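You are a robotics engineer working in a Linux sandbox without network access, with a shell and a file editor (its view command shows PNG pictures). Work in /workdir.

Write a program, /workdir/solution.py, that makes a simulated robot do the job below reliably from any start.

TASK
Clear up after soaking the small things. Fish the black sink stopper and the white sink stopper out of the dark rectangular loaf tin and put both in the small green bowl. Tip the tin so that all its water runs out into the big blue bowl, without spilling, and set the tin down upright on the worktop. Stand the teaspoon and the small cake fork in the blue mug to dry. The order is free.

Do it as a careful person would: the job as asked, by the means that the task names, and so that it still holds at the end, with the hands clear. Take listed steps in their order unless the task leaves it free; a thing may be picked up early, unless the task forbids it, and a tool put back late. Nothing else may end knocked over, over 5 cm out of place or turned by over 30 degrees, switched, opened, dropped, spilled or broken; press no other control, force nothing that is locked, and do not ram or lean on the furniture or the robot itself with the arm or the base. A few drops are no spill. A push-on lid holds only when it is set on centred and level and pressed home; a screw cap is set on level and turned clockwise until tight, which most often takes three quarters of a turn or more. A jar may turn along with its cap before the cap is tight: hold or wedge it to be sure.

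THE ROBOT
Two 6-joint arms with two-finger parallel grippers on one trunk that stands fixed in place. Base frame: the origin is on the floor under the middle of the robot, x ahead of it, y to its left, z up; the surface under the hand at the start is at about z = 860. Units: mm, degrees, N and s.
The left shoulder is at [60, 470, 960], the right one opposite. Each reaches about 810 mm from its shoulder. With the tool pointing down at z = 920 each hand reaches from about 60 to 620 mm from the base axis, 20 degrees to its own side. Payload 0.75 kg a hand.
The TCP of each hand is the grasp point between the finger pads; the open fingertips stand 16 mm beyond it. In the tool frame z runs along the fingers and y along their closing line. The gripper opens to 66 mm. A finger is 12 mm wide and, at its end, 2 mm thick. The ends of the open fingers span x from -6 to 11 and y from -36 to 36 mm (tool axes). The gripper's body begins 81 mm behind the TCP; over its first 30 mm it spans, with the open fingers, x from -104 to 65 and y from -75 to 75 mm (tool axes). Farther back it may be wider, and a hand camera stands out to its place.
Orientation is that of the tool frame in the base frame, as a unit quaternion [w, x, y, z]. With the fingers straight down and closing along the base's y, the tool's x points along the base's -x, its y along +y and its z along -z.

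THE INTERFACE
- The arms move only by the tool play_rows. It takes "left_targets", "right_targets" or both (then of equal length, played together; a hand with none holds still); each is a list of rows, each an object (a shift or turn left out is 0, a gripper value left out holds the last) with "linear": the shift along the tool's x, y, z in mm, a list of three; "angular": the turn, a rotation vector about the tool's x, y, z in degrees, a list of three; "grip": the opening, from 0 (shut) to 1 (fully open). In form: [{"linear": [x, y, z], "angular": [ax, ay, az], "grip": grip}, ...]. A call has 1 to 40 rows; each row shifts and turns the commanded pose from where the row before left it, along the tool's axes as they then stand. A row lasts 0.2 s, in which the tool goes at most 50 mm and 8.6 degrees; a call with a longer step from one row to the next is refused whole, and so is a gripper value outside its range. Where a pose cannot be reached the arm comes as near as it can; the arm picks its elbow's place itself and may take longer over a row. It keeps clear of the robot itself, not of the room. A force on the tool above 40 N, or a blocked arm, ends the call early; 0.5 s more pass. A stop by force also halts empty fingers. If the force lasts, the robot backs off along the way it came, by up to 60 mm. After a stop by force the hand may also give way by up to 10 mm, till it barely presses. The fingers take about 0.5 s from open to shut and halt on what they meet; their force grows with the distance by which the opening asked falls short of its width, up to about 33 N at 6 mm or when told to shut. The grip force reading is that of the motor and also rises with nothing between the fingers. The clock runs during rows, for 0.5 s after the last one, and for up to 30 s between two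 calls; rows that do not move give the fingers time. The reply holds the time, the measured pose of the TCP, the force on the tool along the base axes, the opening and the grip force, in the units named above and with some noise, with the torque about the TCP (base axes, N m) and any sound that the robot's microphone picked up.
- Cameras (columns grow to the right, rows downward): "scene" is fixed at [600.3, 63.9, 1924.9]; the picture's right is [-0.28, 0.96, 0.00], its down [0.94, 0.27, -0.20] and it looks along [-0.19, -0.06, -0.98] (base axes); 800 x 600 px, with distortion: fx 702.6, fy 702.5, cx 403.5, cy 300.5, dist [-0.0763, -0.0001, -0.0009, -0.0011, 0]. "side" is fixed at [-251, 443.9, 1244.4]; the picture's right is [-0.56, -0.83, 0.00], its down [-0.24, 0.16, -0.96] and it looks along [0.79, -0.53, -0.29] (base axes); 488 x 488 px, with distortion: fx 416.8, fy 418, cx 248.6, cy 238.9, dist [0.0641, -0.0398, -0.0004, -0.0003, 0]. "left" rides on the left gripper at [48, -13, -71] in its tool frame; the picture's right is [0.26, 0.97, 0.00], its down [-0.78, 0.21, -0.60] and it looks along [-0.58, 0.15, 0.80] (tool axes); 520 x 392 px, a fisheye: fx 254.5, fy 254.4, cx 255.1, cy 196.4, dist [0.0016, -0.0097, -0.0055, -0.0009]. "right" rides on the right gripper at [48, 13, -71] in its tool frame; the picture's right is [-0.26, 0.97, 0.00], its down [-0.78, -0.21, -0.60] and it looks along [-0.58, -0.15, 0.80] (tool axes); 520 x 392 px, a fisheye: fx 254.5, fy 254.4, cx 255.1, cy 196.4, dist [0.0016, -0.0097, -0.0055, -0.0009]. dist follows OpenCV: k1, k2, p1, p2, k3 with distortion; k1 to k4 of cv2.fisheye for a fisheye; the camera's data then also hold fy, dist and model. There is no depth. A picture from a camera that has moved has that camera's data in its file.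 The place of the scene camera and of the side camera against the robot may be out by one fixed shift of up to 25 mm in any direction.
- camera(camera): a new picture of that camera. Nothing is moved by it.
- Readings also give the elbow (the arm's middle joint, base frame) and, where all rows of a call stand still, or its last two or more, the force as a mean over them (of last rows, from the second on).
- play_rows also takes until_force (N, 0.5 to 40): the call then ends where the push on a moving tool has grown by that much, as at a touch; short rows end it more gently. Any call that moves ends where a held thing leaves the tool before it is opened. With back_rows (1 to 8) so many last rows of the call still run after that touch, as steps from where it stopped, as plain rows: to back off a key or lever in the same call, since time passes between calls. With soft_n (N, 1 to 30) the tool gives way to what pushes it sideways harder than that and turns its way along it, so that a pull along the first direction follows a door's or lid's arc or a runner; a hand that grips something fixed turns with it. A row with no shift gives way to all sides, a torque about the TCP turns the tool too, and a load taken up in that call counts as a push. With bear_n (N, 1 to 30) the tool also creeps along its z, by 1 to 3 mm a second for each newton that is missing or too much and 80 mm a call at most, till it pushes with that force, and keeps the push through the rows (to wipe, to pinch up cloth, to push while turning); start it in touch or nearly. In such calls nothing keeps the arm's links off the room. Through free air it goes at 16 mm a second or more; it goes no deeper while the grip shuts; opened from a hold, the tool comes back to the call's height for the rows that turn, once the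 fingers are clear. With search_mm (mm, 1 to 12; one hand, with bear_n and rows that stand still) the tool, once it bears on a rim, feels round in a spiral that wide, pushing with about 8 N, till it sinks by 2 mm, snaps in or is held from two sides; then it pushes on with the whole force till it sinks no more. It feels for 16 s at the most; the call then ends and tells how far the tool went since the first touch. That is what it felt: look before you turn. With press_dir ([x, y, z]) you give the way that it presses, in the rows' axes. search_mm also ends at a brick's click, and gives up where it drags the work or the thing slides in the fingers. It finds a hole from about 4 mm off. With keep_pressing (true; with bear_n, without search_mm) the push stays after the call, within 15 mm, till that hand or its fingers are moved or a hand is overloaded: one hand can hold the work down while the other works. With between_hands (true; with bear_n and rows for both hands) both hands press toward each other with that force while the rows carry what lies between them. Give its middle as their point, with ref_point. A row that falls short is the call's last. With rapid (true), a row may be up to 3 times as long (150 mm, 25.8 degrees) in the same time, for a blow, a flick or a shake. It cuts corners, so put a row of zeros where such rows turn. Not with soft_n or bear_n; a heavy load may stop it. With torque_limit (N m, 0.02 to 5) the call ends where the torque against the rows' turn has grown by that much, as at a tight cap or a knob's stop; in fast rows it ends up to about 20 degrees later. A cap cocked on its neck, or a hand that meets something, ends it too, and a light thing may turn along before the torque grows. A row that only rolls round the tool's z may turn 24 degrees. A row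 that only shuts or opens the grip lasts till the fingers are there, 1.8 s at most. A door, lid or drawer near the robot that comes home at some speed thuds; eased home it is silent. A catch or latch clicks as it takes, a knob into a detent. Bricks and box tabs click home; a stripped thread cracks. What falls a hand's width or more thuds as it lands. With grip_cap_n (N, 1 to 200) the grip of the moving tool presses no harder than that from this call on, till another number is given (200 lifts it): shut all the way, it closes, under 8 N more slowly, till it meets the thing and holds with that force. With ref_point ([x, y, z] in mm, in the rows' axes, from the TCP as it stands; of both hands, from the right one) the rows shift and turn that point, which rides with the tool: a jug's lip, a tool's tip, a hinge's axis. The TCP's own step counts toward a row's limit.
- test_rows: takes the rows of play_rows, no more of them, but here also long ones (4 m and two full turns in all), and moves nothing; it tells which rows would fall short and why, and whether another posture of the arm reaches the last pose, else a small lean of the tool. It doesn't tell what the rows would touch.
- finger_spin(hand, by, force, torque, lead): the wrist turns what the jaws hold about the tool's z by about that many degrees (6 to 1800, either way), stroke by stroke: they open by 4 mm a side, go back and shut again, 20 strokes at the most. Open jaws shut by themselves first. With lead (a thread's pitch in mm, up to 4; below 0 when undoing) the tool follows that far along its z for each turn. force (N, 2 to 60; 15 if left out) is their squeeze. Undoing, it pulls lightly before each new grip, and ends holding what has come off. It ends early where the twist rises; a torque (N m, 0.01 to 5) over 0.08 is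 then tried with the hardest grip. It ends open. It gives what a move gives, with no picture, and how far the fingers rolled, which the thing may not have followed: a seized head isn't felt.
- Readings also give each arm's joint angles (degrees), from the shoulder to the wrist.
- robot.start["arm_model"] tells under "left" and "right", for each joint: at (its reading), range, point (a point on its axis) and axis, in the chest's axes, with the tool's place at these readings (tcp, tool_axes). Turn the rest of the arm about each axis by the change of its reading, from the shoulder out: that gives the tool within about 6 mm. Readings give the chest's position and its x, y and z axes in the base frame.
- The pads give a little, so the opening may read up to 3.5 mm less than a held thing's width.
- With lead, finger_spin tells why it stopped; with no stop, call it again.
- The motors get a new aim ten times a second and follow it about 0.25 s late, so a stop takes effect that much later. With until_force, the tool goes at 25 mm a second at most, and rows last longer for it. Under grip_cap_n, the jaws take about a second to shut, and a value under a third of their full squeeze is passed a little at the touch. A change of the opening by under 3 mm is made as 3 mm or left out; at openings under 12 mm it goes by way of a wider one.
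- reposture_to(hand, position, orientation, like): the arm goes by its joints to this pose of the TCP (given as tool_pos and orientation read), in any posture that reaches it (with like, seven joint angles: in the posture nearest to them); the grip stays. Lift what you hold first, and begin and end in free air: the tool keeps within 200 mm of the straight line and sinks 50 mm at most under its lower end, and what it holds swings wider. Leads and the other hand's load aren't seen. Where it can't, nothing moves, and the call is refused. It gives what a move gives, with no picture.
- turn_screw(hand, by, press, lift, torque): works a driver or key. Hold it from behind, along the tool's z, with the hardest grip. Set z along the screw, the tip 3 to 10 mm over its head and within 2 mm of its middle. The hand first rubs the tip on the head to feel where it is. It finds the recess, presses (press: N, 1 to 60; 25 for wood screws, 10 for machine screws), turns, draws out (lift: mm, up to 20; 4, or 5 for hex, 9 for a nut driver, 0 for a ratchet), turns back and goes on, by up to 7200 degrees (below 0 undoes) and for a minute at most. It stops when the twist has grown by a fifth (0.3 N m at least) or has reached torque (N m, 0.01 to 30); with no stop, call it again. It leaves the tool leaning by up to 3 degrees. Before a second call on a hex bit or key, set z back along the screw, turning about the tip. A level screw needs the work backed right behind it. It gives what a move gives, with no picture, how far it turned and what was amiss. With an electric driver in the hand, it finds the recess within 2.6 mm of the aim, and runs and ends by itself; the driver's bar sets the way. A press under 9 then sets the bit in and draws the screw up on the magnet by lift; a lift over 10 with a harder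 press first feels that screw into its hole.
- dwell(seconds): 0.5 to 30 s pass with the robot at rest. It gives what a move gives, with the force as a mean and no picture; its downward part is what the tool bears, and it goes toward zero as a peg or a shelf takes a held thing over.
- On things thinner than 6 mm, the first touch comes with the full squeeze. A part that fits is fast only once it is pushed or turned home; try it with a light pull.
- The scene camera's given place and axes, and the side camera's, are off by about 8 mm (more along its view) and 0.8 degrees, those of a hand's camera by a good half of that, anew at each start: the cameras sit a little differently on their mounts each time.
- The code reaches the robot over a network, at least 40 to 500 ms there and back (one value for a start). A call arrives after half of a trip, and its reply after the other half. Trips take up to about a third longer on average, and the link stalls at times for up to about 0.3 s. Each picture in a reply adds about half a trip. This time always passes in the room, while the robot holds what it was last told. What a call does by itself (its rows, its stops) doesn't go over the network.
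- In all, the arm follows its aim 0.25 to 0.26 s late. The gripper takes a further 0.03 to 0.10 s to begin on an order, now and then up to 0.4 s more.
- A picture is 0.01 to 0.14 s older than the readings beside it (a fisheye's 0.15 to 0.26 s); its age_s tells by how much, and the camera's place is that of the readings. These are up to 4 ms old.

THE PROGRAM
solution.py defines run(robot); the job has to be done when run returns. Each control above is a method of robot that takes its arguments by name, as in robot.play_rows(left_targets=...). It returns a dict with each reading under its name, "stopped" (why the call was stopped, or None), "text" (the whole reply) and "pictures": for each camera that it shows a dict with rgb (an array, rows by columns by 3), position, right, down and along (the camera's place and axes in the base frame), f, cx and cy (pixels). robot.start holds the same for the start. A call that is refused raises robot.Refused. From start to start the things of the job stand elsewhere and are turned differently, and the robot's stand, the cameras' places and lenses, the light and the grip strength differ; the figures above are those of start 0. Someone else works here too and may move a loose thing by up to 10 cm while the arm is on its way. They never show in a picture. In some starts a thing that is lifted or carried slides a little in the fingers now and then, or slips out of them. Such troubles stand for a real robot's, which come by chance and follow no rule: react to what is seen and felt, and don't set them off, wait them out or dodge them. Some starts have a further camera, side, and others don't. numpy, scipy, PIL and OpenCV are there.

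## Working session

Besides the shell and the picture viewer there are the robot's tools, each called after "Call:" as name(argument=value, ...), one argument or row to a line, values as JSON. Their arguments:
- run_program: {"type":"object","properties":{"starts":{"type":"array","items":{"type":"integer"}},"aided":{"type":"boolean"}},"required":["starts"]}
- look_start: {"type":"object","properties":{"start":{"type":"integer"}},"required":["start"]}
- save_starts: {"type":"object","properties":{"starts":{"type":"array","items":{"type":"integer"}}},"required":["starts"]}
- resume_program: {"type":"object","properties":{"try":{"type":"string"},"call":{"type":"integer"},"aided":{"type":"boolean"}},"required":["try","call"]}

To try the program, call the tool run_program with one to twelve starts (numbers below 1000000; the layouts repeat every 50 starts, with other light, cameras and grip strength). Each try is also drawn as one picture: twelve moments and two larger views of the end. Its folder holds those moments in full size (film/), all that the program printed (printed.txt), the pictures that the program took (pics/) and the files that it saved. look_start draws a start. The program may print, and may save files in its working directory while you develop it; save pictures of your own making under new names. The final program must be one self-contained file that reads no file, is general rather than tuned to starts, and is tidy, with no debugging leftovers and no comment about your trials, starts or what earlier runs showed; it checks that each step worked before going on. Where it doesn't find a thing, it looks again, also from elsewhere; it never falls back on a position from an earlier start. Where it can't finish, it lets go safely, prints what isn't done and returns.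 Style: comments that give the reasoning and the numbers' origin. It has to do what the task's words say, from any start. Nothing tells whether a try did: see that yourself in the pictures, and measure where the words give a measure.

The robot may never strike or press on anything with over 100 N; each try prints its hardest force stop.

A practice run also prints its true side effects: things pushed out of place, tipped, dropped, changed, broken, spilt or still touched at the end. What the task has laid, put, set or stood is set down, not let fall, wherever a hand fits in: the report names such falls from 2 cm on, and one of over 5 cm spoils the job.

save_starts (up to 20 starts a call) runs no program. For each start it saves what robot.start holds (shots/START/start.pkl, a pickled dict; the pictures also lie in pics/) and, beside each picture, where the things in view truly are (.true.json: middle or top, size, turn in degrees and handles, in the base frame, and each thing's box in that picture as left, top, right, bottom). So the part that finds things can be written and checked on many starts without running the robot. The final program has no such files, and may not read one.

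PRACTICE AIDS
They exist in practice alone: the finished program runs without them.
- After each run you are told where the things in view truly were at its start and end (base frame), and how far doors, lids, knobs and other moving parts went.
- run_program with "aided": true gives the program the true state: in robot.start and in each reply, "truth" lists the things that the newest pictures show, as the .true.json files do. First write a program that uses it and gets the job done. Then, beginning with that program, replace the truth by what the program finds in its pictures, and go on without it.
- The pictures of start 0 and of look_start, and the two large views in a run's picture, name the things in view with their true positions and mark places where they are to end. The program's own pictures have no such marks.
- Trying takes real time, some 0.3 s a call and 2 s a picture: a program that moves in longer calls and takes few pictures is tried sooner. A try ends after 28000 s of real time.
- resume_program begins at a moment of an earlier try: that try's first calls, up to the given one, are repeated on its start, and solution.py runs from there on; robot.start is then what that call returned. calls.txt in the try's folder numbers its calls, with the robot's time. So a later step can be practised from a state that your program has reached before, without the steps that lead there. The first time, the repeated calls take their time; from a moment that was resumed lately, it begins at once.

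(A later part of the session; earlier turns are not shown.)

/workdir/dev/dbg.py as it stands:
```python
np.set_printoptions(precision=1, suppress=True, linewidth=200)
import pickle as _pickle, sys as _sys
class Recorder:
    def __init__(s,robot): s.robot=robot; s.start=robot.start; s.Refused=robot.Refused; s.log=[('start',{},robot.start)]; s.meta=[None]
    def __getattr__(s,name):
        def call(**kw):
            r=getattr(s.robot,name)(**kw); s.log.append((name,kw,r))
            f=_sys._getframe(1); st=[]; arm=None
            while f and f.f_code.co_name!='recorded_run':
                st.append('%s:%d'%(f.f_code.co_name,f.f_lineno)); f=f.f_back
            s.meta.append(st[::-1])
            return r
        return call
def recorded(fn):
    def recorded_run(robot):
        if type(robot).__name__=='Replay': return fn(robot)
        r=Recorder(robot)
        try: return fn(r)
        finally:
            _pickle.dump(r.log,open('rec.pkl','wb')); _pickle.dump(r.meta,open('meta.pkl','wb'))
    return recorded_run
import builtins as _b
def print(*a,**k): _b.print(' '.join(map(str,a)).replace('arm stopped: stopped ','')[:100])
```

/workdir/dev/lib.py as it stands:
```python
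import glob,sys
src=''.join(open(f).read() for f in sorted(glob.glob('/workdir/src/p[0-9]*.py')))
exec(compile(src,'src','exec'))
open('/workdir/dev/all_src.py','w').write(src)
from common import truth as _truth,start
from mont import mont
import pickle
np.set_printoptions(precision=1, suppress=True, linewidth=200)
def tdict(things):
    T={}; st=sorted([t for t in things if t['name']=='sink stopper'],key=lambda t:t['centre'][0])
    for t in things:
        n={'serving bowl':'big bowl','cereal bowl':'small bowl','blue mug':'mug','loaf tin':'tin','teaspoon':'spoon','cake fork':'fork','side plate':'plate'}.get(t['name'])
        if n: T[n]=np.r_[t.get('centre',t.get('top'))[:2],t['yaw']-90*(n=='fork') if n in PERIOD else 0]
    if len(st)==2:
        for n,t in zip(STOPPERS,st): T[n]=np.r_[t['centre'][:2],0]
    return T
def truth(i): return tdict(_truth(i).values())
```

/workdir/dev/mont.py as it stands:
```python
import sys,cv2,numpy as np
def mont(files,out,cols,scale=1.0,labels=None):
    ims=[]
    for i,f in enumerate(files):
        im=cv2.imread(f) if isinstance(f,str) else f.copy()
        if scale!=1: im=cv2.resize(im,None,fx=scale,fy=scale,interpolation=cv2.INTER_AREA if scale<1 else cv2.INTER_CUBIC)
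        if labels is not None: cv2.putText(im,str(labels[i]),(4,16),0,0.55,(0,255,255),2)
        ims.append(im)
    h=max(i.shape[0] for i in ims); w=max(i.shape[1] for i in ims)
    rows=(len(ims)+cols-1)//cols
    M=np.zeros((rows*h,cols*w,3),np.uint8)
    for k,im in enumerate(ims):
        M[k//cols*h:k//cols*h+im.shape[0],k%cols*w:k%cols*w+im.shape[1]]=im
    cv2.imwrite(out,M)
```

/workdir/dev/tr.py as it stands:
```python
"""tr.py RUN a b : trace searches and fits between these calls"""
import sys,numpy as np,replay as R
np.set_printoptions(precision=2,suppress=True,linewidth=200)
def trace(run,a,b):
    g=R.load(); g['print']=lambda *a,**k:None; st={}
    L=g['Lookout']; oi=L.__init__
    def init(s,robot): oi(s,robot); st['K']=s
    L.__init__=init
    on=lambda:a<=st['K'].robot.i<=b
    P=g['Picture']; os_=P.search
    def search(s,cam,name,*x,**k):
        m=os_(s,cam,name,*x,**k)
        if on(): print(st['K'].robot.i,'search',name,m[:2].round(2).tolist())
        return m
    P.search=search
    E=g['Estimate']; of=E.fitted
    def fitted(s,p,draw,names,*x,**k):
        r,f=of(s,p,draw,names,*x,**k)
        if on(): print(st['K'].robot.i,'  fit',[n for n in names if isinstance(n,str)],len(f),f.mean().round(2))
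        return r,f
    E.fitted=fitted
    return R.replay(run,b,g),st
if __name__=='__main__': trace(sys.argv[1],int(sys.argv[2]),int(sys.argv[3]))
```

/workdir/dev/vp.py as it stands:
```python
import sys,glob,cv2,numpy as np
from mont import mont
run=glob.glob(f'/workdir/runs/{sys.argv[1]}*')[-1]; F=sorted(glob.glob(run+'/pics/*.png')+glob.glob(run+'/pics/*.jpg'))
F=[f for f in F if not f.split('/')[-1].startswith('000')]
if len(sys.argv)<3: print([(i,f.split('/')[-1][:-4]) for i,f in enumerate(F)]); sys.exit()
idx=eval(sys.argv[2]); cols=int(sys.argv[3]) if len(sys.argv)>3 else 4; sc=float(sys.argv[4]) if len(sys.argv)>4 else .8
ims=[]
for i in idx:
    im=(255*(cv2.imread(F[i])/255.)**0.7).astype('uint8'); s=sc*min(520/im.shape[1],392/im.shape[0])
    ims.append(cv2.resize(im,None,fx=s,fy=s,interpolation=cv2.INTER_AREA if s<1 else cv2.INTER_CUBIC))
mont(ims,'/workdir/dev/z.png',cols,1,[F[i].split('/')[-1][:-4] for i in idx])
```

Call:
run_program(
  starts=[2,3,4,5,7,8],
  aided=true,
)

```text
start 2: the program ran to its end; ended at 312 s after 167 calls; force stops 0; side effects: none; picture: runs/018_start2/film.png
truly, at the start (base frame, mm): sink stopper middle [480.0, 280.0, 877.0], turned -90.0 degrees; cereal bowl middle [360.0, 89.0, 894.0], turned -94.0 degrees; sink stopper middle [580.0, 280.0, 877.0], turned -90.0 degrees; loaf tin middle [530.0, 280.0, 895.0], turned 0.0 degrees; serving bowl middle [595.0, 70.0, 910.0], turned -90.0 degrees; dark worktop top [660.0, 50.0, 860.0], turned -90.0 degrees; teaspoon middle [390.0, -276.0, 867.0], turned 128.0 degrees; blue mug top [550.0, -110.0, 867.0], turned 0.0 degrees; cake fork middle [490.0, -339.0, 863.0], turned 0.0 degrees; tumbler middle [430.0, -700.0, 906.0], turned -90.0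 degrees; kitchen scale tare button middle [524.0, -735.0, 879.0], slid to -0.0 (shut 0.0, open 2.0)
truly, at the end (base frame, mm): sink stopper middle [374.0, 102.0, 885.0], turned -58.0 degrees; cereal bowl middle [360.0, 89.0, 894.0], turned -95.0 degrees; sink stopper middle [342.0, 76.0, 889.0], turned 173.0 degrees; loaf tin middle [531.0, 295.0, 895.0], turned 1.0 degrees; serving bowl middle [595.0, 70.0, 910.0], turned -90.0 degrees; dark worktop top [660.0, 50.0, 860.0], turned -90.0 degrees; teaspoon middle [565.0, -110.0, 927.0], turned 180.0 degrees; blue mug top [550.0, -110.0, 867.0], turned 0.0 degrees; cake fork middle [572.0, -102.0, 932.0], turned -76.0 degrees; tumbler middle [430.0, -700.0, 906.0], turned -90.0 degrees; kitchen scale tare button middle [524.0, -735.0, 879.0], slid to -0.0 (shut 0.0, open 2.0)
truly, parts that move: kitchen scale tare button slides from 0 (shut) to 2 (open) mm: -0 at the start, -0 to -0 on the way, -0 at the end; toaster browning dial turns from 0 (shut) to 250 (open) degrees: 100 at the start, 100 to 100 on the way, 100 at the end; toaster lever slides from 0 (shut) to 76 (open) mm: -0 at the start, -0 to -0 on the way, -0 at the end; toaster cancel button slides from 0 (shut) to 2 (open) mm: -0 at the start, -0 to -0 on the way, -0 at the end; kettle switch turns from 0 (shut) to 14 (open) degrees: 0 at the start, 0 to 0 on the way, 0 at the end; kettle lid turns from 0 (shut) to 82 (open) degrees: -0 at the start, -0 to -0 on the way, -0 at the end
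at the end: ['tin', 'big bowl', 'small bowl', 'mug', 'plate']

start 3: the program ran to its end; ended at 333 s after 164 calls; force stops 0; side effects: none; picture: runs/018_start3/film.png
truly, at the start (base frame, mm): sink stopper middle [480.0, 330.0, 877.0], turned -90.0 degrees; cereal bowl middle [363.0, 14.0, 894.0], turned -2.0 degrees; sink stopper middle [580.0, 330.0, 877.0], turned -90.0 degrees; loaf tin middle [530.0, 330.0, 895.0], turned 0.0 degrees; serving bowl middle [595.0, 120.0, 910.0], turned -90.0 degrees; dark worktop top [660.0, 100.0, 860.0], turned -90.0 degrees; teaspoon middle [366.0, -102.0, 867.0], turned -2.0 degrees; blue mug top [550.0, -60.0, 867.0], turned 0.0 degrees; cake fork middle [490.0, -289.0, 863.0], turned 0.0 degrees; tumbler middle [430.0, -650.0, 906.0], turned -90.0 degrees; kitchen scale tare button middle [524.0, -685.0, 879.0], slid to -0.0 (shut 0.0, open 2.0)
truly, at the end (base frame, mm): sink stopper middle [382.0, 25.0, 886.0], turned -69.0 degrees; cereal bowl middle [363.0, 14.0, 894.0], turned -2.0 degrees; sink stopper middle [346.0, 4.0, 887.0], turned -174.0 degrees; loaf tin middle [536.0, 348.0, 895.0], turned 1.0 degrees; serving bowl middle [595.0, 120.0, 910.0], turned -90.0 degrees; dark worktop top [660.0, 100.0, 860.0], turned -90.0 degrees; teaspoon middle [556.0, -43.0, 929.0], turned -111.0 degrees; blue mug top [550.0, -60.0, 867.0], turned 0.0 degrees; cake fork middle [550.0, -33.0, 934.0], turned -4.0 degrees; tumbler middle [430.0, -650.0, 906.0], turned -90.0 degrees; kitchen scale tare button middle [524.0, -685.0, 879.0], slid to -0.0 (shut 0.0, open 2.0)
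truly, parts that move: kitchen scale tare button slides from 0 (shut) to 2 (open) mm: -0 at the start, -0 to -0 on the way, -0 at the end; toaster browning dial turns from 0 (shut) to 250 (open) degrees: 100 at the start, 100 to 100 on the way, 100 at the end; right base cupboard door turns from 0 (shut) to 108 (open) degrees: 0 at the start, 0 to 0 on the way, 0 at the end; toaster cancel button slides from 0 (shut) to 2 (open) mm: -0 at the start, -0 to -0 on the way, -0 at the end; kettle lid turns from 0 (shut) to 82 (open) degrees: -0 at the start, -0 to -0 on the way, -0 at the end; kettle switch turns from 0 (shut) to 14 (open) degrees: 0 at the start, 0 to 0 on the way, 0 at the end; toaster lever slides from 0 (shut) to 76 (open) mm: -0 at the start, -0 to -0 on the way, -0 at the end
at the end: ['tin', 'big bowl', 'small bowl', 'mug', 'plate']

start 4: the program ran to its end; ended at 291 s after 165 calls; force stops 0; side effects: none; picture: runs/018_start4/film.png
truly, at the start (base frame, mm): sink stopper middle [430.0, 180.0, 877.0], turned -90.0 degrees; cereal bowl middle [313.0, -1.0, 894.0], turned -100.0 degrees; sink stopper middle [530.0, 180.0, 877.0], turned -90.0 degrees; loaf tin middle [480.0, 180.0, 895.0], turned 0.0 degrees; serving bowl middle [545.0, -30.0, 910.0], turned -90.0 degrees; dark worktop top [610.0, -50.0, 860.0], turned -90.0 degrees; teaspoon middle [328.0, -270.0, 867.0], turned 118.0 degrees; blue mug top [500.0, -210.0, 867.0], turned 0.0 degrees; cake fork middle [440.0, -439.0, 863.0], turned 0.0 degrees; toaster browning dial middle [612.0, 550.0, 898.0], turned to 100.0 degrees (shut 0.0, open 250.0); mug middle [518.0, -210.0, 907.0], turned 0.0 degrees; tumbler middle [380.0, -800.0, 906.0], turned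 -90.0 degrees; slice of bread middle [614.0, -361.0, 873.0]; side plate middle [615.0, -360.0, 870.0], turned -90.0 degrees
truly, at the end (base frame, mm): sink stopper middle [332.0, 6.0, 885.0], turned -67.0 degrees; cereal bowl middle [313.0, -1.0, 894.0], turned -99.0 degrees; sink stopper middle [293.0, -11.0, 887.0], turned 178.0 degrees; loaf tin middle [483.0, 198.0, 895.0], turned 1.0 degrees; serving bowl middle [545.0, -30.0, 910.0], turned -90.0 degrees; dark worktop top [610.0, -50.0, 860.0], turned -90.0 degrees; teaspoon middle [515.0, -211.0, 927.0], turned 172.0 degrees; blue mug top [500.0, -210.0, 867.0], turned 0.0 degrees; cake fork middle [523.0, -203.0, 932.0], turned -79.0 degrees; tumbler middle [380.0, -800.0, 906.0], turned -90.0 degrees; toaster browning dial middle [612.0, 550.0, 898.0], turned to 100.0 degrees (shut 0.0, open 250.0); kitchen scale tare button middle [474.0, -835.0, 879.0], slid to -0.0 (shut 0.0, open 2.0)
truly, parts that move: toaster browning dial turns from 0 (shut) to 250 (open) degrees: 100 at the start, 100 to 100 on the way, 100 at the end; toaster lever slides from 0 (shut) to 76 (open) mm: -0 at the start, -0 to -0 on the way, -0 at the end; toaster cancel button slides from 0 (shut) to 2 (open) mm: -0 at the start, -0 to -0 on the way, -0 at the end; kitchen scale tare button slides from 0 (shut) to 2 (open) mm: -0 at the start, -0 to -0 on the way, -0 at the end; kettle lid turns from 0 (shut) to 82 (open) degrees: -0 at the start, -0 to -0 on the way, -0 at the end; kettle switch turns from 0 (shut) to 14 (open) degrees: 0 at the start, 0 to 0 on the way, 0 at the end
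at the end: ['tin', 'big bowl', 'small bowl', 'mug', 'plate']

start 5: the program ran to its end; ended at 440 s after 219 calls; force stops 0; side effects: none; picture: runs/018_start5/film.png
truly, at the start (base frame, mm): sink stopper middle [530.0, 280.0, 877.0], turned -90.0 degrees; cereal bowl middle [450.0, 70.0, 894.0], turned -90.0 degrees; sink stopper middle [630.0, 280.0, 877.0], turned -90.0 degrees; loaf tin middle [580.0, 280.0, 895.0], turned 0.0 degrees; serving bowl middle [645.0, 70.0, 910.0], turned -90.0 degrees; dark worktop top [710.0, 50.0, 860.0], turned -90.0 degrees; teaspoon middle [445.0, -141.0, 867.0], turned -82.0 degrees; blue mug top [553.0, -124.0, 867.0], turned -107.0 degrees; cake fork middle [540.0, -339.0, 863.0], turned 0.0 degrees; tumbler middle [480.0, -700.0, 906.0], turned -90.0 degrees
truly, at the end (base frame, mm): sink stopper middle [457.0, 82.0, 881.0], turned -63.0 degrees; cereal bowl middle [450.0, 70.0, 894.0], turned -90.0 degrees; sink stopper middle [434.0, 55.0, 890.0], turned -166.0 degrees; loaf tin middle [586.0, 293.0, 895.0], turned 1.0 degrees; serving bowl middle [645.0, 70.0, 910.0], turned -90.0 degrees; dark worktop top [710.0, 50.0, 860.0], turned -90.0 degrees; teaspoon middle [573.0, -126.0, 928.0], turned 169.0 degrees; blue mug top [558.0, -120.0, 867.0], turned -108.0 degrees; cake fork middle [580.0, -111.0, 933.0], turned -78.0 degrees; tumbler middle [480.0, -700.0, 906.0], turned -90.0 degrees
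truly, parts that move: toaster browning dial turns from 0 (shut) to 250 (open) degrees: 100 at the start, 100 to 100 on the way, 100 at the end; right base cupboard door turns from 0 (shut) to 108 (open) degrees: 0 at the start, 0 to 0 on the way, 0 at the end; toaster cancel button slides from 0 (shut) to 2 (open) mm: -0 at the start, -0 to -0 on the way, -0 at the end; toaster lever slides from 0 (shut) to 76 (open) mm: -0 at the start, -0 to -0 on the way, -0 at the end; kettle switch turns from 0 (shut) to 14 (open) degrees: 0 at the start, 0 to 0 on the way, 0 at the end; top drawer slides from 0 (shut) to 595 (open) mm: 0 at the start, 0 to 0 on the way, 0 at the end; kettle lid turns from 0 (shut) to 82 (open) degrees: -0 at the start, -0 to -0 on the way, -0 at the end
spoon the spoon has moved
spoon the fingers didn't get hold of the spoon
spoon the fingers didn't get hold of the spoon
spoon the fingers didn't get hold of the spoon
at the end: ['tin', 'big bowl', 'small bowl', 'mug', 'plate']

start 7: the program crashed; ended at 15 s after 7 calls; force stops 0; side effects: none; picture: runs/018_start7/film.png
truly, at the start (base frame, mm): sink stopper middle [480.0, 380.0, 877.0], turned -90.0 degrees; cereal bowl middle [379.0, 118.0, 894.0], turned -180.0 degrees; sink stopper middle [580.0, 380.0, 877.0], turned -90.0 degrees; loaf tin middle [530.0, 380.0, 895.0], turned 0.0 degrees; serving bowl middle [595.0, 170.0, 910.0], turned -90.0 degrees; dark worktop top [660.0, 150.0, 860.0], turned -90.0 degrees; teaspoon middle [402.0, -164.0, 867.0], turned 43.0 degrees; blue mug top [494.0, -30.0, 867.0], turned 171.0 degrees; cake fork middle [490.0, -239.0, 863.0], turned 0.0 degrees; tumbler middle [430.0, -600.0, 906.0], turned -90.0 degrees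; kitchen scale middle [610.0, -580.0, 869.0], turned -90.0 degrees; mug middle [476.0, -27.0, 907.0], turned 171.0 degrees
truly, at the end (base frame, mm): sink stopper middle [480.0, 380.0, 877.0], turned -90.0 degrees; cereal bowl middle [379.0, 118.0, 894.0], turned -180.0 degrees; sink stopper middle [580.0, 380.0, 877.0], turned -90.0 degrees; loaf tin middle [530.0, 380.0, 895.0], turned 0.0 degrees; serving bowl middle [595.0, 170.0, 910.0], turned -90.0 degrees; dark worktop top [660.0, 150.0, 860.0], turned -90.0 degrees; teaspoon middle [402.0, -164.0, 867.0], turned 43.0 degrees; blue mug top [494.0, -30.0, 867.0], turned 171.0 degrees; cake fork middle [490.0, -239.0, 863.0], turned 0.0 degrees; tumbler middle [430.0, -600.0, 906.0], turned -90.0 degrees
truly, parts that move: kitchen scale tare button slides from 0 (shut) to 2 (open) mm: -0 at the start, -0 to -0 on the way, -0 at the end
Traceback (most recent call last):
  File "solution.py", line 1199, in recorded_run
    try: return fn(r)
                ~~^^^
  File "solution.py", line 1174, in run
    chore(lookout, name)
    ~~~~~^^^^^^^^^^^^^^^
  File "solution.py", line 961, in move_stopper
    grip = lookout.size_up(arm, name, lambda: plan_stopper(arm, name, way))
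  File "solution.py", line 860, in size_up
    grip = plan()
  File "solution.py", line 961, in <lambda>
    grip = lookout.size_up(arm, name, lambda: plan_stopper(arm, name, way))
                                              ~~~~~~~~~~~~^^^^^^^^^^^^^^^^
  File "solution.py", line 954, in plan_stopper
    cost[lean == value] += stopper_releases(arm, grips[lean == value][0], way)[1].min()
                           ~~~~~~~~~~~~~~~~^^^^^^^^^^^^^^^^^^^^^^^^^^^^^^^^^^^
  File "solution.py", line 932, in stopper_releases
    bowl = arm.world["small bowl"]
           ~~~~~~~~~^^^^^^^^^^^^^^
  File "solution.py", line 458, in __getitem__
    return placed(self.known[name])
                  ~~~~~~~~~~^^^^^^
  File "solution.py", line 353, in __getitem__
    return self.mean[self.slots[name]]
                     ~~~~~~~~~~^^^^^^
KeyError: 'small bowl'

start 8: the program ran to its end; ended at 295 s after 169 calls; force stops 0; side effects: none; picture: runs/018_start8/film.png
truly, at the start (base frame, mm): sink stopper middle [480.0, 330.0, 877.0], turned -90.0 degrees; cereal bowl middle [400.0, 120.0, 894.0], turned -90.0 degrees; sink stopper middle [580.0, 330.0, 877.0], turned -90.0 degrees; loaf tin middle [530.0, 330.0, 895.0], turned 0.0 degrees; serving bowl middle [595.0, 120.0, 910.0], turned -90.0 degrees; dark worktop top [660.0, 100.0, 860.0], turned -90.0 degrees; teaspoon middle [392.0, -119.0, 867.0], turned -141.0 degrees; blue mug top [550.0, -60.0, 867.0], turned 0.0 degrees; cake fork middle [490.0, -289.0, 863.0], turned 0.0 degrees; tumbler middle [430.0, -650.0, 906.0], turned -90.0 degrees
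truly, at the end (base frame, mm): sink stopper middle [412.0, 133.0, 884.0], turned -61.0 degrees; cereal bowl middle [400.0, 120.0, 894.0], turned -90.0 degrees; sink stopper middle [384.0, 104.0, 890.0], turned 179.0 degrees; loaf tin middle [536.0, 344.0, 895.0], turned 3.0 degrees; serving bowl middle [595.0, 120.0, 910.0], turned -90.0 degrees; dark worktop top [660.0, 100.0, 860.0], turned -90.0 degrees; teaspoon middle [565.0, -62.0, 927.0], turned -177.0 degrees; blue mug top [550.0, -60.0, 867.0], turned 0.0 degrees; cake fork middle [575.0, -52.0, 934.0], turned -78.0 degrees; tumbler middle [430.0, -650.0, 906.0], turned -90.0 degrees; kitchen scale tare button middle [524.0, -685.0, 879.0], slid to -0.0 (shut 0.0, open 2.0)
truly, parts that move: kitchen scale tare button slides from 0 (shut) to 2 (open) mm: -0 at the start, -0 to -0 on the way, -0 at the end; toaster browning dial turns from 0 (shut) to 250 (open) degrees: 100 at the start, 100 to 100 on the way, 100 at the end; right base cupboard door turns from 0 (shut) to 108 (open) degrees: 0 at the start, 0 to 0 on the way, 0 at the end; toaster lever slides from 0 (shut) to 76 (open) mm: -0 at the start, -0 to -0 on the way, -0 at the end; kettle lid turns from 0 (shut) to 82 (open) degrees: -0 at the start, -0 to -0 on the way, -0 at the end; kettle switch turns from 0 (shut) to 14 (open) degrees: 0 at the start, 0 to 0 on the way, 0 at the end; top drawer slides from 0 (shut) to 595 (open) mm: 0 at the start, 0 to 0 on the way, 0 at the end
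at the end: ['tin', 'big bowl', 'small bowl', 'mug', 'plate']
```

```bash
cd /workdir/dev; python tr.py 018_start7 7 7 | cut -c1-150;  python calls.py 018_start5 145 230 teasp | cut -c1-200 | awk '/take_hold|stopped|touch|size_up/ || /,8[0-9][0-9]\] lag/'; python calls.py 018_start5 170 230 mug | awk '{print $1,$2,$(NF-4),$(NF-3),$(NF-2)}' | uniq -f2; python vp.py 018_start5 | tr -d "'" | tail -c 700
```

```text
7 search tin [[0.88, 506.0, 396.0, 0.0], [0.61, 548.0, 392.0, 176.0]]
7 search big bowl [[1.0, 568.0, 184.0, 0.0]]
7 search small bowl [[0.7, 350.0, 136.0, 0.0]]
7 search mug [[0.95, 466.0, -16.0, 0.0], [0.79, 268.0, -142.0, 0.0]]
7 search plate [[0.73, 634.0, -148.0, 0.0]]
7 search black stopper [[0.96, 454.0, 400.0, 0.0], [0.55, 458.0, 330.0, 0.0]]
7 search white stopper [[0.97, 556.0, 396.0, 0.0], [0.68, 408.0, -580.0, 0.0]]
7 search fork [[0.91, 370.0, -146.0, 44.0], [0.87, 456.0, -226.0, 268.0]]
7 search spoon [[0.98, 372.0, -146.0, 44.0], [0.83, 438.0, -550.0, 240.0]]
7   fit ['scene', 'big bowl', 'black stopper', 'fork', 'mug', 'spoon', 'tin', 'white stopper'] 430 0.93
ended: KeyError 'small bowl'
147 stand_cut:1141>size_up>swing t297 n20 [407,-181,1047] lag [-2,-3,-2,-1,0,-1] q [34,15,74,12,87,-64] w 65.7 F [-16,-12,-6] [ 445 -141  867] y-82 t0 
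153 stand_cut:1142>close_in>glide t306 n7 [439,-101,894] lag [1,-2,3,-1,-1,0] q [40,34,72,13,68,-64] w 29.8 F [3,4,7] [ 445 -141  867] y-82 t0 
155 stand_cut:1143>touch_dow>glide t309 n7 [443,-97,888] lag [4,-1,16,0,-2,0] q [40,35,72,13,66,-64] w 29.8 F [-7,-6,14] [ 445 -141  867] y-82 t0 
156 stand_cut:1143>touch_dow t310 n1 [443,-98,887] lag [0,0,0,0,0,0] q [40,35,72,13,66,-63] w 29.8 F [2,2,6] [ 445 -141  867] y-82 t0 
157 stand_cut:1144>take_hold>grip t311 n2 [443,-98,887] lag [0,0,0,0,0,0] q [40,35,72,13,66,-63] w 0.0 F [-1,-1,5] [ 445 -141  867] y-82 t0 
158 stand_cut:1144>take_hold>grip t313 n2 [443,-98,887] lag [0,0,0,0,0,0] q [40,35,72,13,66,-63] w 30.0 F [-2,-2,5] [ 445 -141  867] y-82 t0 
162 stand_cut:1141>size_up>swing t330 n20 [407,-181,1048] lag [-2,-3,-1,-1,1,-1] q [34,15,73,12,88,-64] w 65.9 F [-16,-11,-6] [ 445 -141  867] y-82 t0 
168 stand_cut:1142>close_in>glide t340 n7 [442,-100,893] lag [2,-1,1,-1,-1,0] q [40,35,71,13,68,-63] w 30.0 F [4,3,6] [ 445 -141  867] y-82 t0 
170 stand_cut:1143>touch_dow>glide t343 n7 [445,-97,887] lag [7,1,14,0,-2,-1] q [40,35,72,13,65,-64] w 30.0 F [10,9,18] [ 445 -141  867] y-82 t0 
171 stand_cut:1143>touch_dow t344 n1 [445,-98,887] lag [0,-1,0,0,0,0] q [40,35,72,13,66,-64] w 30.0 F [3,4,6] [ 445 -141  867] y-82 t0 
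172 stand_cut:1144>take_hold>grip t345 n2 [445,-98,887] lag [0,-1,0,0,0,0] q [40,35,72,13,66,-64] w 0.0 F [-5,-2,2] [ 445 -141  867] y-82 t0 
173 stand_cut:1144>take_hold>grip t346 n2 [445,-98,887] lag [0,-1,0,0,0,0] q [40,35,72,13,65,-64] w 30.0 F [-4,-3,2] [ 445 -141  867] y-82 t0 
177 stand_cut:1141>size_up>swing t364 n20 [407,-183,1046] lag [-3,-5,-2,-1,0,0] q [34,15,74,12,87,-65] w 65.9 F [-16,-12,-7] [ 445 -141  867] y-82 t0 
183 stand_cut:1142>close_in>glide t374 n7 [440,-101,894] lag [1,-1,3,-1,-1,0] q [40,35,72,13,68,-64] w 30.0 F [3,4,7] [ 445 -141  867] y-82 t0 
185 stand_cut:1143>touch_dow>glide t376 n7 [445,-98,887] lag [6,0,15,0,-2,0] q [40,35,73,13,65,-64] w 30.0 F [5,5,17] [ 445 -141  867] y-82 t0 
186 stand_cut:1143>touch_dow t377 n1 [445,-98,887] lag [0,-1,0,-1,0,0] q [40,35,72,13,66,-64] w 30.0 F [-12,-10,1] [ 445 -141  867] y-82 t0 
187 stand_cut:1144>take_hold>grip t378 n2 [445,-98,887] lag [0,0,0,-1,0,0] q [40,35,72,13,65,-63] w 0.0 F [1,1,6] [ 445 -141  867] y-82 t0 
188 stand_cut:1144>take_hold>grip t380 n2 [445,-98,887] lag [0,0,0,-1,0,0] q [40,35,72,13,66,-64] w 30.0 F [-13,-9,0] [ 445 -141  867] y-82 t0 
192 stand_cut:1141>size_up>swing t397 n20 [407,-183,1048] lag [-3,-4,-1,-1,0,-1] q [34,14,74,12,87,-64] w 65.9 F [-14,-9,-6] [ 445 -141  867] y-82 t0 
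198 stand_cut:1142>close_in>glide t407 n7 [440,-100,892] lag [1,-1,2,0,0,0] q [40,35,72,13,68,-64] w 30.0 F [4,4,6] [ 445 -141  867] y-82 t0 
200 stand_cut:1143>touch_dow>glide t409 n6 [441,-99,881] lag [2,-1,8,0,-1,0] q [40,36,73,13,66,-64] w 30.7 F [9,6,19] [ 445 -141  867] y-82 t0 
201 stand_cut:1143>touch_dow t410 n1 [441,-100,881] lag [0,0,0,0,0,0] q [40,36,73,13,66,-64] w 30.7 F [0,0,7] [ 445 -141  867] y-82 t0 
202 stand_cut:1144>take_hold>grip t412 n2 [440,-100,881] lag [0,0,0,0,0,0] q [40,35,73,13,66,-64] w 7.3 F [-4,-2,6] [ 446 -141  867] y-82 t2 
170 stand_cut:1143>touch_dow>glide 550 -139 908]
171 stand_cut:1143>touch_dow 550 -138 907]
175 withdraw:906>park>swing [-27,-25,97,4,108,-4] w 65.9
177 stand_cut:1141>size_up>swing 550 -138 907]
185 stand_cut:1143>touch_dow>glide 552 -137 908]
186 stand_cut:1143>touch_dow 552 -137 907]
190 withdraw:906>park>swing [-27,-25,97,4,108,-4] w 65.9
192 stand_cut:1141>size_up>swing 552 -137 907]
200 stand_cut:1143>touch_dow>glide 552 -137 908]
201 stand_cut:1143>touch_dow 552 -137 907]
218 withdraw:906>park>swing [-27,-25,98,4,107,-3] w 65.9
), (53, 137_right), (54, 144_right), (55, 146_right), (56, 147_scene), (57, 149_right), (58, 150_scene), (59, 152_right), (60, 153_scene), (61, 158_scene), (62, 160_right), (63, 162_right), (64, 165_right), (65, 168_scene), (66, 170_right), (67, 172_right), (68, 175_right), (69, 177_right), (70, 185_scene), (71, 187_right), (72, 189_right), (73, 191_right), (74, 194_right), (75, 201_scene), (76, 203_right), (77, 205_right), (78, 207_right), (79, 210_right), (80, 217_scene), (81, 219_right), (82, 221_right), (83, 223_right), (84, 225_right), (85, 232_right), (86, 233_scene), (87, 235_right), (88, 236_scene), (89, 238_right), (90, 239_scene), (91, 241_right), (92, 242_scene), (93, 246_scene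)]
```

```bash
cd /workdir; ls; wc -l src/*; cat dev/build.sh; cat src/p01*; cat src/p02*
```

```text
__pycache__
dev
old
pics
runs
shots
solution.py
src
start0
  125 src/p01_geometry.py
   95 src/p02_shapes.py
  118 src/p03_vision.py
  235 src/p04_world.py
  165 src/p05_arm.py
  183 src/p06_looking.py
   53 src/p07_stoppers.py
  121 src/p08_tin.py
   60 src/p09_cutlery.py
   26 src/p10_main.py
 1181 total
#!/bin/bash
# build.sh extra.py : library parts 1..N plus an experiment
cd /workdir; cat src/p[0-9]*.py ${1:+dev/dbg.py dev/$1} > solution.py; [ -n "$1" ] && echo "run=recorded(run)" >> solution.py; python -m py_compile solution.py && wc -l solution.py
import copy
import itertools

import cv2
import numpy as np
from scipy.spatial.transform import Rotation

# ---------------------------------------------------------------------------------------------
# Poses: 4 x 4 matrices in mm and degrees. All helpers also take stacks of them.
# ---------------------------------------------------------------------------------------------


def shift(x=0.0, y=0.0, z=0.0):
    v = np.stack(np.broadcast_arrays(x, y, z), -1)
    pose = np.tile(np.eye(4), v.shape[:-1] + (1, 1))
    pose[..., :3, 3] = v
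    return pose


def turn(x=0.0, y=0.0, z=0.0):
    """The rotation with this rotation vector."""
    v = np.stack(np.broadcast_arrays(x, y, z), -1)
    pose = np.tile(np.eye(4), v.shape[:-1] + (1, 1))
    pose[..., :3, :3] = Rotation.from_rotvec(v.reshape(-1, 3), degrees=True).as_matrix().reshape(
        v.shape[:-1] + (3, 3))
    return pose


def inverse(pose):
    return np.linalg.inv(pose)


def origin(pose):
    return pose[..., :3, 3]


def moved_to(pose, point):
    """The same orientation at another place."""
    return shift(*np.moveaxis(point - origin(pose), -1, 0)) @ pose


def apply(pose, points):
    return points @ np.swapaxes(pose[..., :3, :3], -1, -2) + pose[..., None, :3, 3]


def rotation_vector(pose):
    return Rotation.from_matrix(pose[..., :3, :3]).as_rotvec(degrees=True)


def nudged(pose, change):
    """Shifted by change[:3] and turned about its own origin by change[3:], in the outer axes."""
    return moved_to(turn(*change[3:]) @ pose, origin(pose) + change[:3])


def difference(pose, other):
    """The change for which nudged(other, change) is pose."""
    return np.r_[origin(pose) - origin(other), rotation_vector(pose @ inverse(other))]


def length(v):
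    return np.linalg.norm(v, axis=-1)


def unit(v):
    return v / (length(v)[..., None] + 1e-12)


def bearing(v):
    return np.degrees(np.arctan2(v[..., 1], v[..., 0]))


def wrapped(angle):
    return (angle + 180.0) % 360.0 - 180.0


def pointing(heading, lean=0.0, roll=0.0):
    """Tool down, its fingers swung by lean toward heading. At roll 0 the camera looks that way."""
    return turn(z=heading) @ turn(y=180.0 - lean) @ turn(z=roll)


# ---------------------------------------------------------------------------------------------
# The arms' kinematics, in closed form from the figures in robot.start["arm_model"].
# ---------------------------------------------------------------------------------------------

SHOULDER = {"left": np.array([60.0, 470.0, 960.0]), "right": np.array([60.0, -470.0, 960.0])}
MIRROR = {"left": -1.0, "right": 1.0}
UPPER_ARM, FOREARM, HAND = 305.94, 300.0, 200.0
UPPER_ARM_CRANK = 11.31
# The joints' ranges, cut off short of where the elbow (at 11) and the wrist (at 0) are singular.
JOINT_LOW = np.array([-175.0, -104.0, 20.0, -175.0, 8.0, -175.0])
JOINT_HIGH = np.array([175.0, 70.0, 178.0, 175.0, 126.0, 175.0])


def links(side, q):
    """Elbow, wrist and tool pose at these joint angles."""
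    q, s = np.moveaxis(q, -1, 0), MIRROR[side]
    elbow = (shift(*SHOULDER[side]) @ turn(z=s * q[0]) @ turn(y=q[1] + UPPER_ARM_CRANK)
             @ shift(z=UPPER_ARM))
    wrist = elbow @ turn(y=q[2] - 90.0 - UPPER_ARM_CRANK) @ shift(x=FOREARM)
    tool = wrist @ turn(x=s * q[3]) @ turn(y=q[4] + 90.0) @ turn(z=s * q[5]) @ shift(z=HAND)
    return elbow, wrist, tool


def forward(side, q):
    return links(side, q)[2]


def joints_for(side, tool):
    """Joint angles (elbow up) for a tool pose. For one out of reach the elbow is straight."""
    s = MIRROR[side]
    wrist = origin(tool) - HAND * tool[..., :3, 2] - SHOULDER[side]
    span = length(wrist)
    d = np.clip(span, 50.0, UPPER_ARM + FOREARM - 1e-6)
    rise = np.degrees(np.arcsin(wrist[..., 2] / span))
    upper = np.degrees(np.arccos((UPPER_ARM**2 + d**2 - FOREARM**2) / (2 * UPPER_ARM * d)))
    slope = np.degrees(np.arccos((FOREARM**2 + d**2 - UPPER_ARM**2) / (2 * FOREARM * d))) - rise
    pitch = 90.0 - rise - upper - UPPER_ARM_CRANK
    w = turn(y=-slope) @ turn(z=-bearing(wrist)) @ tool
    q = [s * bearing(wrist), pitch, slope + 90.0 - pitch,
         s * np.degrees(np.arctan2(w[..., 1, 2], -w[..., 2, 2])),
         np.degrees(np.arccos(np.clip(w[..., 0, 2], -1, 1))),
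         s * np.degrees(np.arctan2(w[..., 0, 1], -w[..., 0, 0]))]
    return np.stack(q, -1)


# ---------------------------------------------------------------------------------------------
# The things: their sizes as measured, and the edges by which they are recognised.
# ---------------------------------------------------------------------------------------------

WORKTOP = 860.0
TIN_HALF = np.array([125.0, 65.0])  # over the flange
TIN_TOP, TIN_FLOOR = 930.0, 864.0
KNOB_TOP = 890.0
SMALL_BOWL_FLOOR = 871.0
MUG_FLOOR = 867.0
CUTLERY_HALF = 70.0
STOPPERS = ("black stopper", "white stopper")
CUTLERY = ("fork", "spoon")
# Radius and top of the round vessels. The plate is only a landmark and an obstacle.
ROUND = {"big bowl": (124.0, 959.6), "small bowl": (74.0, 927.4), "mug": (38.6, 954.7),
         "plate": (100.2, 879.8)}
# As obstacles: half sizes and corner radius of the rim, its height, and how far the inner wall
# lies within the rim's outer edge, as a polynomial of the share of the depth (None: solid).
VESSELS = {"tin": (TIN_HALF - 17.6, 17.6, TIN_TOP, [12, 8]),
           "big bowl": (0, 124.0, 960.0, [75, 5, 4]),
           "small bowl": (0, 74.0, 928.0, [50, 5, 4]),
           "mug": (0, 40.0, 955.0, None),
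           "plate": (0, 100.0, 895.0, None)}


def edge(corners, spacing):
    """Points and tangents along a line whose left side, seen from above, is the brighter one."""
    corners = np.asarray(corners, float)
    run = np.r_[0.0, np.cumsum(length(np.diff(corners, axis=0)))]
    at = (np.arange(round(run[-1] / spacing)) + 0.5) * run[-1] / round(run[-1] / spacing)
    points = [np.stack([np.interp(at + d, run, c) for c in corners.T], -1) for d in (-0.5, 0.5)]
    return np.stack([(points[0] + points[1]) / 2, unit(points[1] - points[0])], 1)


def arc(radius, z, first=0.0, last=360.0, centre=(0.0, 0.0)):
    a = np.radians(np.linspace(first, last, 91))
    return np.c_[centre[0] + radius * np.cos(a), centre[1] + radius * np.sin(a), z + 0 * a]


def tin_flange():
    x, y = TIN_HALF - 17.6  # the corners' radius
    corners = [arc(17.6, 928.5, 90 * k, 90 * k + 90, c)
               for k, c in enumerate([(x, y), (-x, y), (-x, -y), (x, -y)])]
    return np.concatenate(corners + [corners[0][:1]])


def mirrored(profile):
    """The closed outline of a piece of cutlery from (x, half width, z), head toward +x."""
    profile = np.array(profile, float)
    return np.concatenate([profile * [1, -1, 1], profile[::-1], profile[:1] * [1, -1, 1]])


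SPOON_PROFILE = [(-70, 2.5, 864), (-66, 5, 865), (-45, 5, 868), (0, 3, 870), (22, 2.6, 869),
                 (26, 7, 868), (33, 12, 868), (46, 14.5, 868), (59, 12, 868), (67, 7, 868),
                 (70, 2, 868)]
FORK_PROFILE = [(-69, 3.5, 863), (-58, 6, 863), (-30, 5.2, 863), (22, 2.6, 863), (23, 10, 863),
                (37, 10, 863), (60, 8.5, 864), (69, 8, 865)]
OUTLINE = {name: edge(arc(radius, top), 5 + radius / 25) for name, (radius, top) in ROUND.items()}
OUTLINE.update({
    "tin": edge(tin_flange(), 8),
    "black stopper": np.r_[edge(arc(23.8, 870)[::-1], 5), edge(arc(7.5, KNOB_TOP - 1), 5)],
    "white stopper": edge(arc(23.8, 870), 5),
    "spoon": edge(mirrored(SPOON_PROFILE), 4),
    "fork": edge(mirrored(FORK_PROFILE), 4),
})
# The turn after which a thing looks the same again.
PERIOD = {"tin": 180, "spoon": 360, "fork": 360}

# One finger's silhouette as the hand camera sees it: tool x, y beyond the pad, tool z.
FINGER_OUTLINE = np.array([
    (14.97, 16.7, -20), (12.61, 11.43, -8), (10.11, 6.61, 4), (7.87, 0.4, 16.54),
    (-1.87, 0, 15.46), (-6.17, 1.17, 4), (-11.17, 2.54, -10), (-16.69, 4.08, -25),
    (-22.67, 5.69, -42)])
# All that a finger may cover in its camera's picture, in the same terms.
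FINGER_COVER = np.array([
    (10, -1, 19), (-4, -1, 18), (-28, 4, -52), (-28, 4, -70), (-20, 45, -70), (22, 45, -62),
    (23, 34, -42), (16, 17, -20), (10, -1, 19)], float)


def both_fingers(outline, opening):
    """The line on either finger, run so that the camera sees the room on its left."""
    line = outline + [0, opening / 2, 0]
    return line[::-1], line * [1, -1, 1]


def hand_balls(opening):
    """The hand as balls (x, y, z, radius) in its tool frame: either finger, and the rest."""
    finger = np.array([(3, 1, 13, 4), (2, 3, 3, 8), (1, 7, -15, 13), (0, 13, -45, 22)], float)
    finger[:, 1] += opening / 2
    # The body lies within the box that the robot's description gives; then camera and wrist.
    body = [(x, y, -96, 15) for x in (-89, -55, -20, 15, 50) for y in (-60, -30, 0, 30, 60)]
    body += [(48, -13, -76, 20), (48, 13, -76, 20), (0, 0, -150, 55), (0, 0, -200, 50)]
    return finger, finger * [1, -1, 1, 1], np.array(body, float)
```

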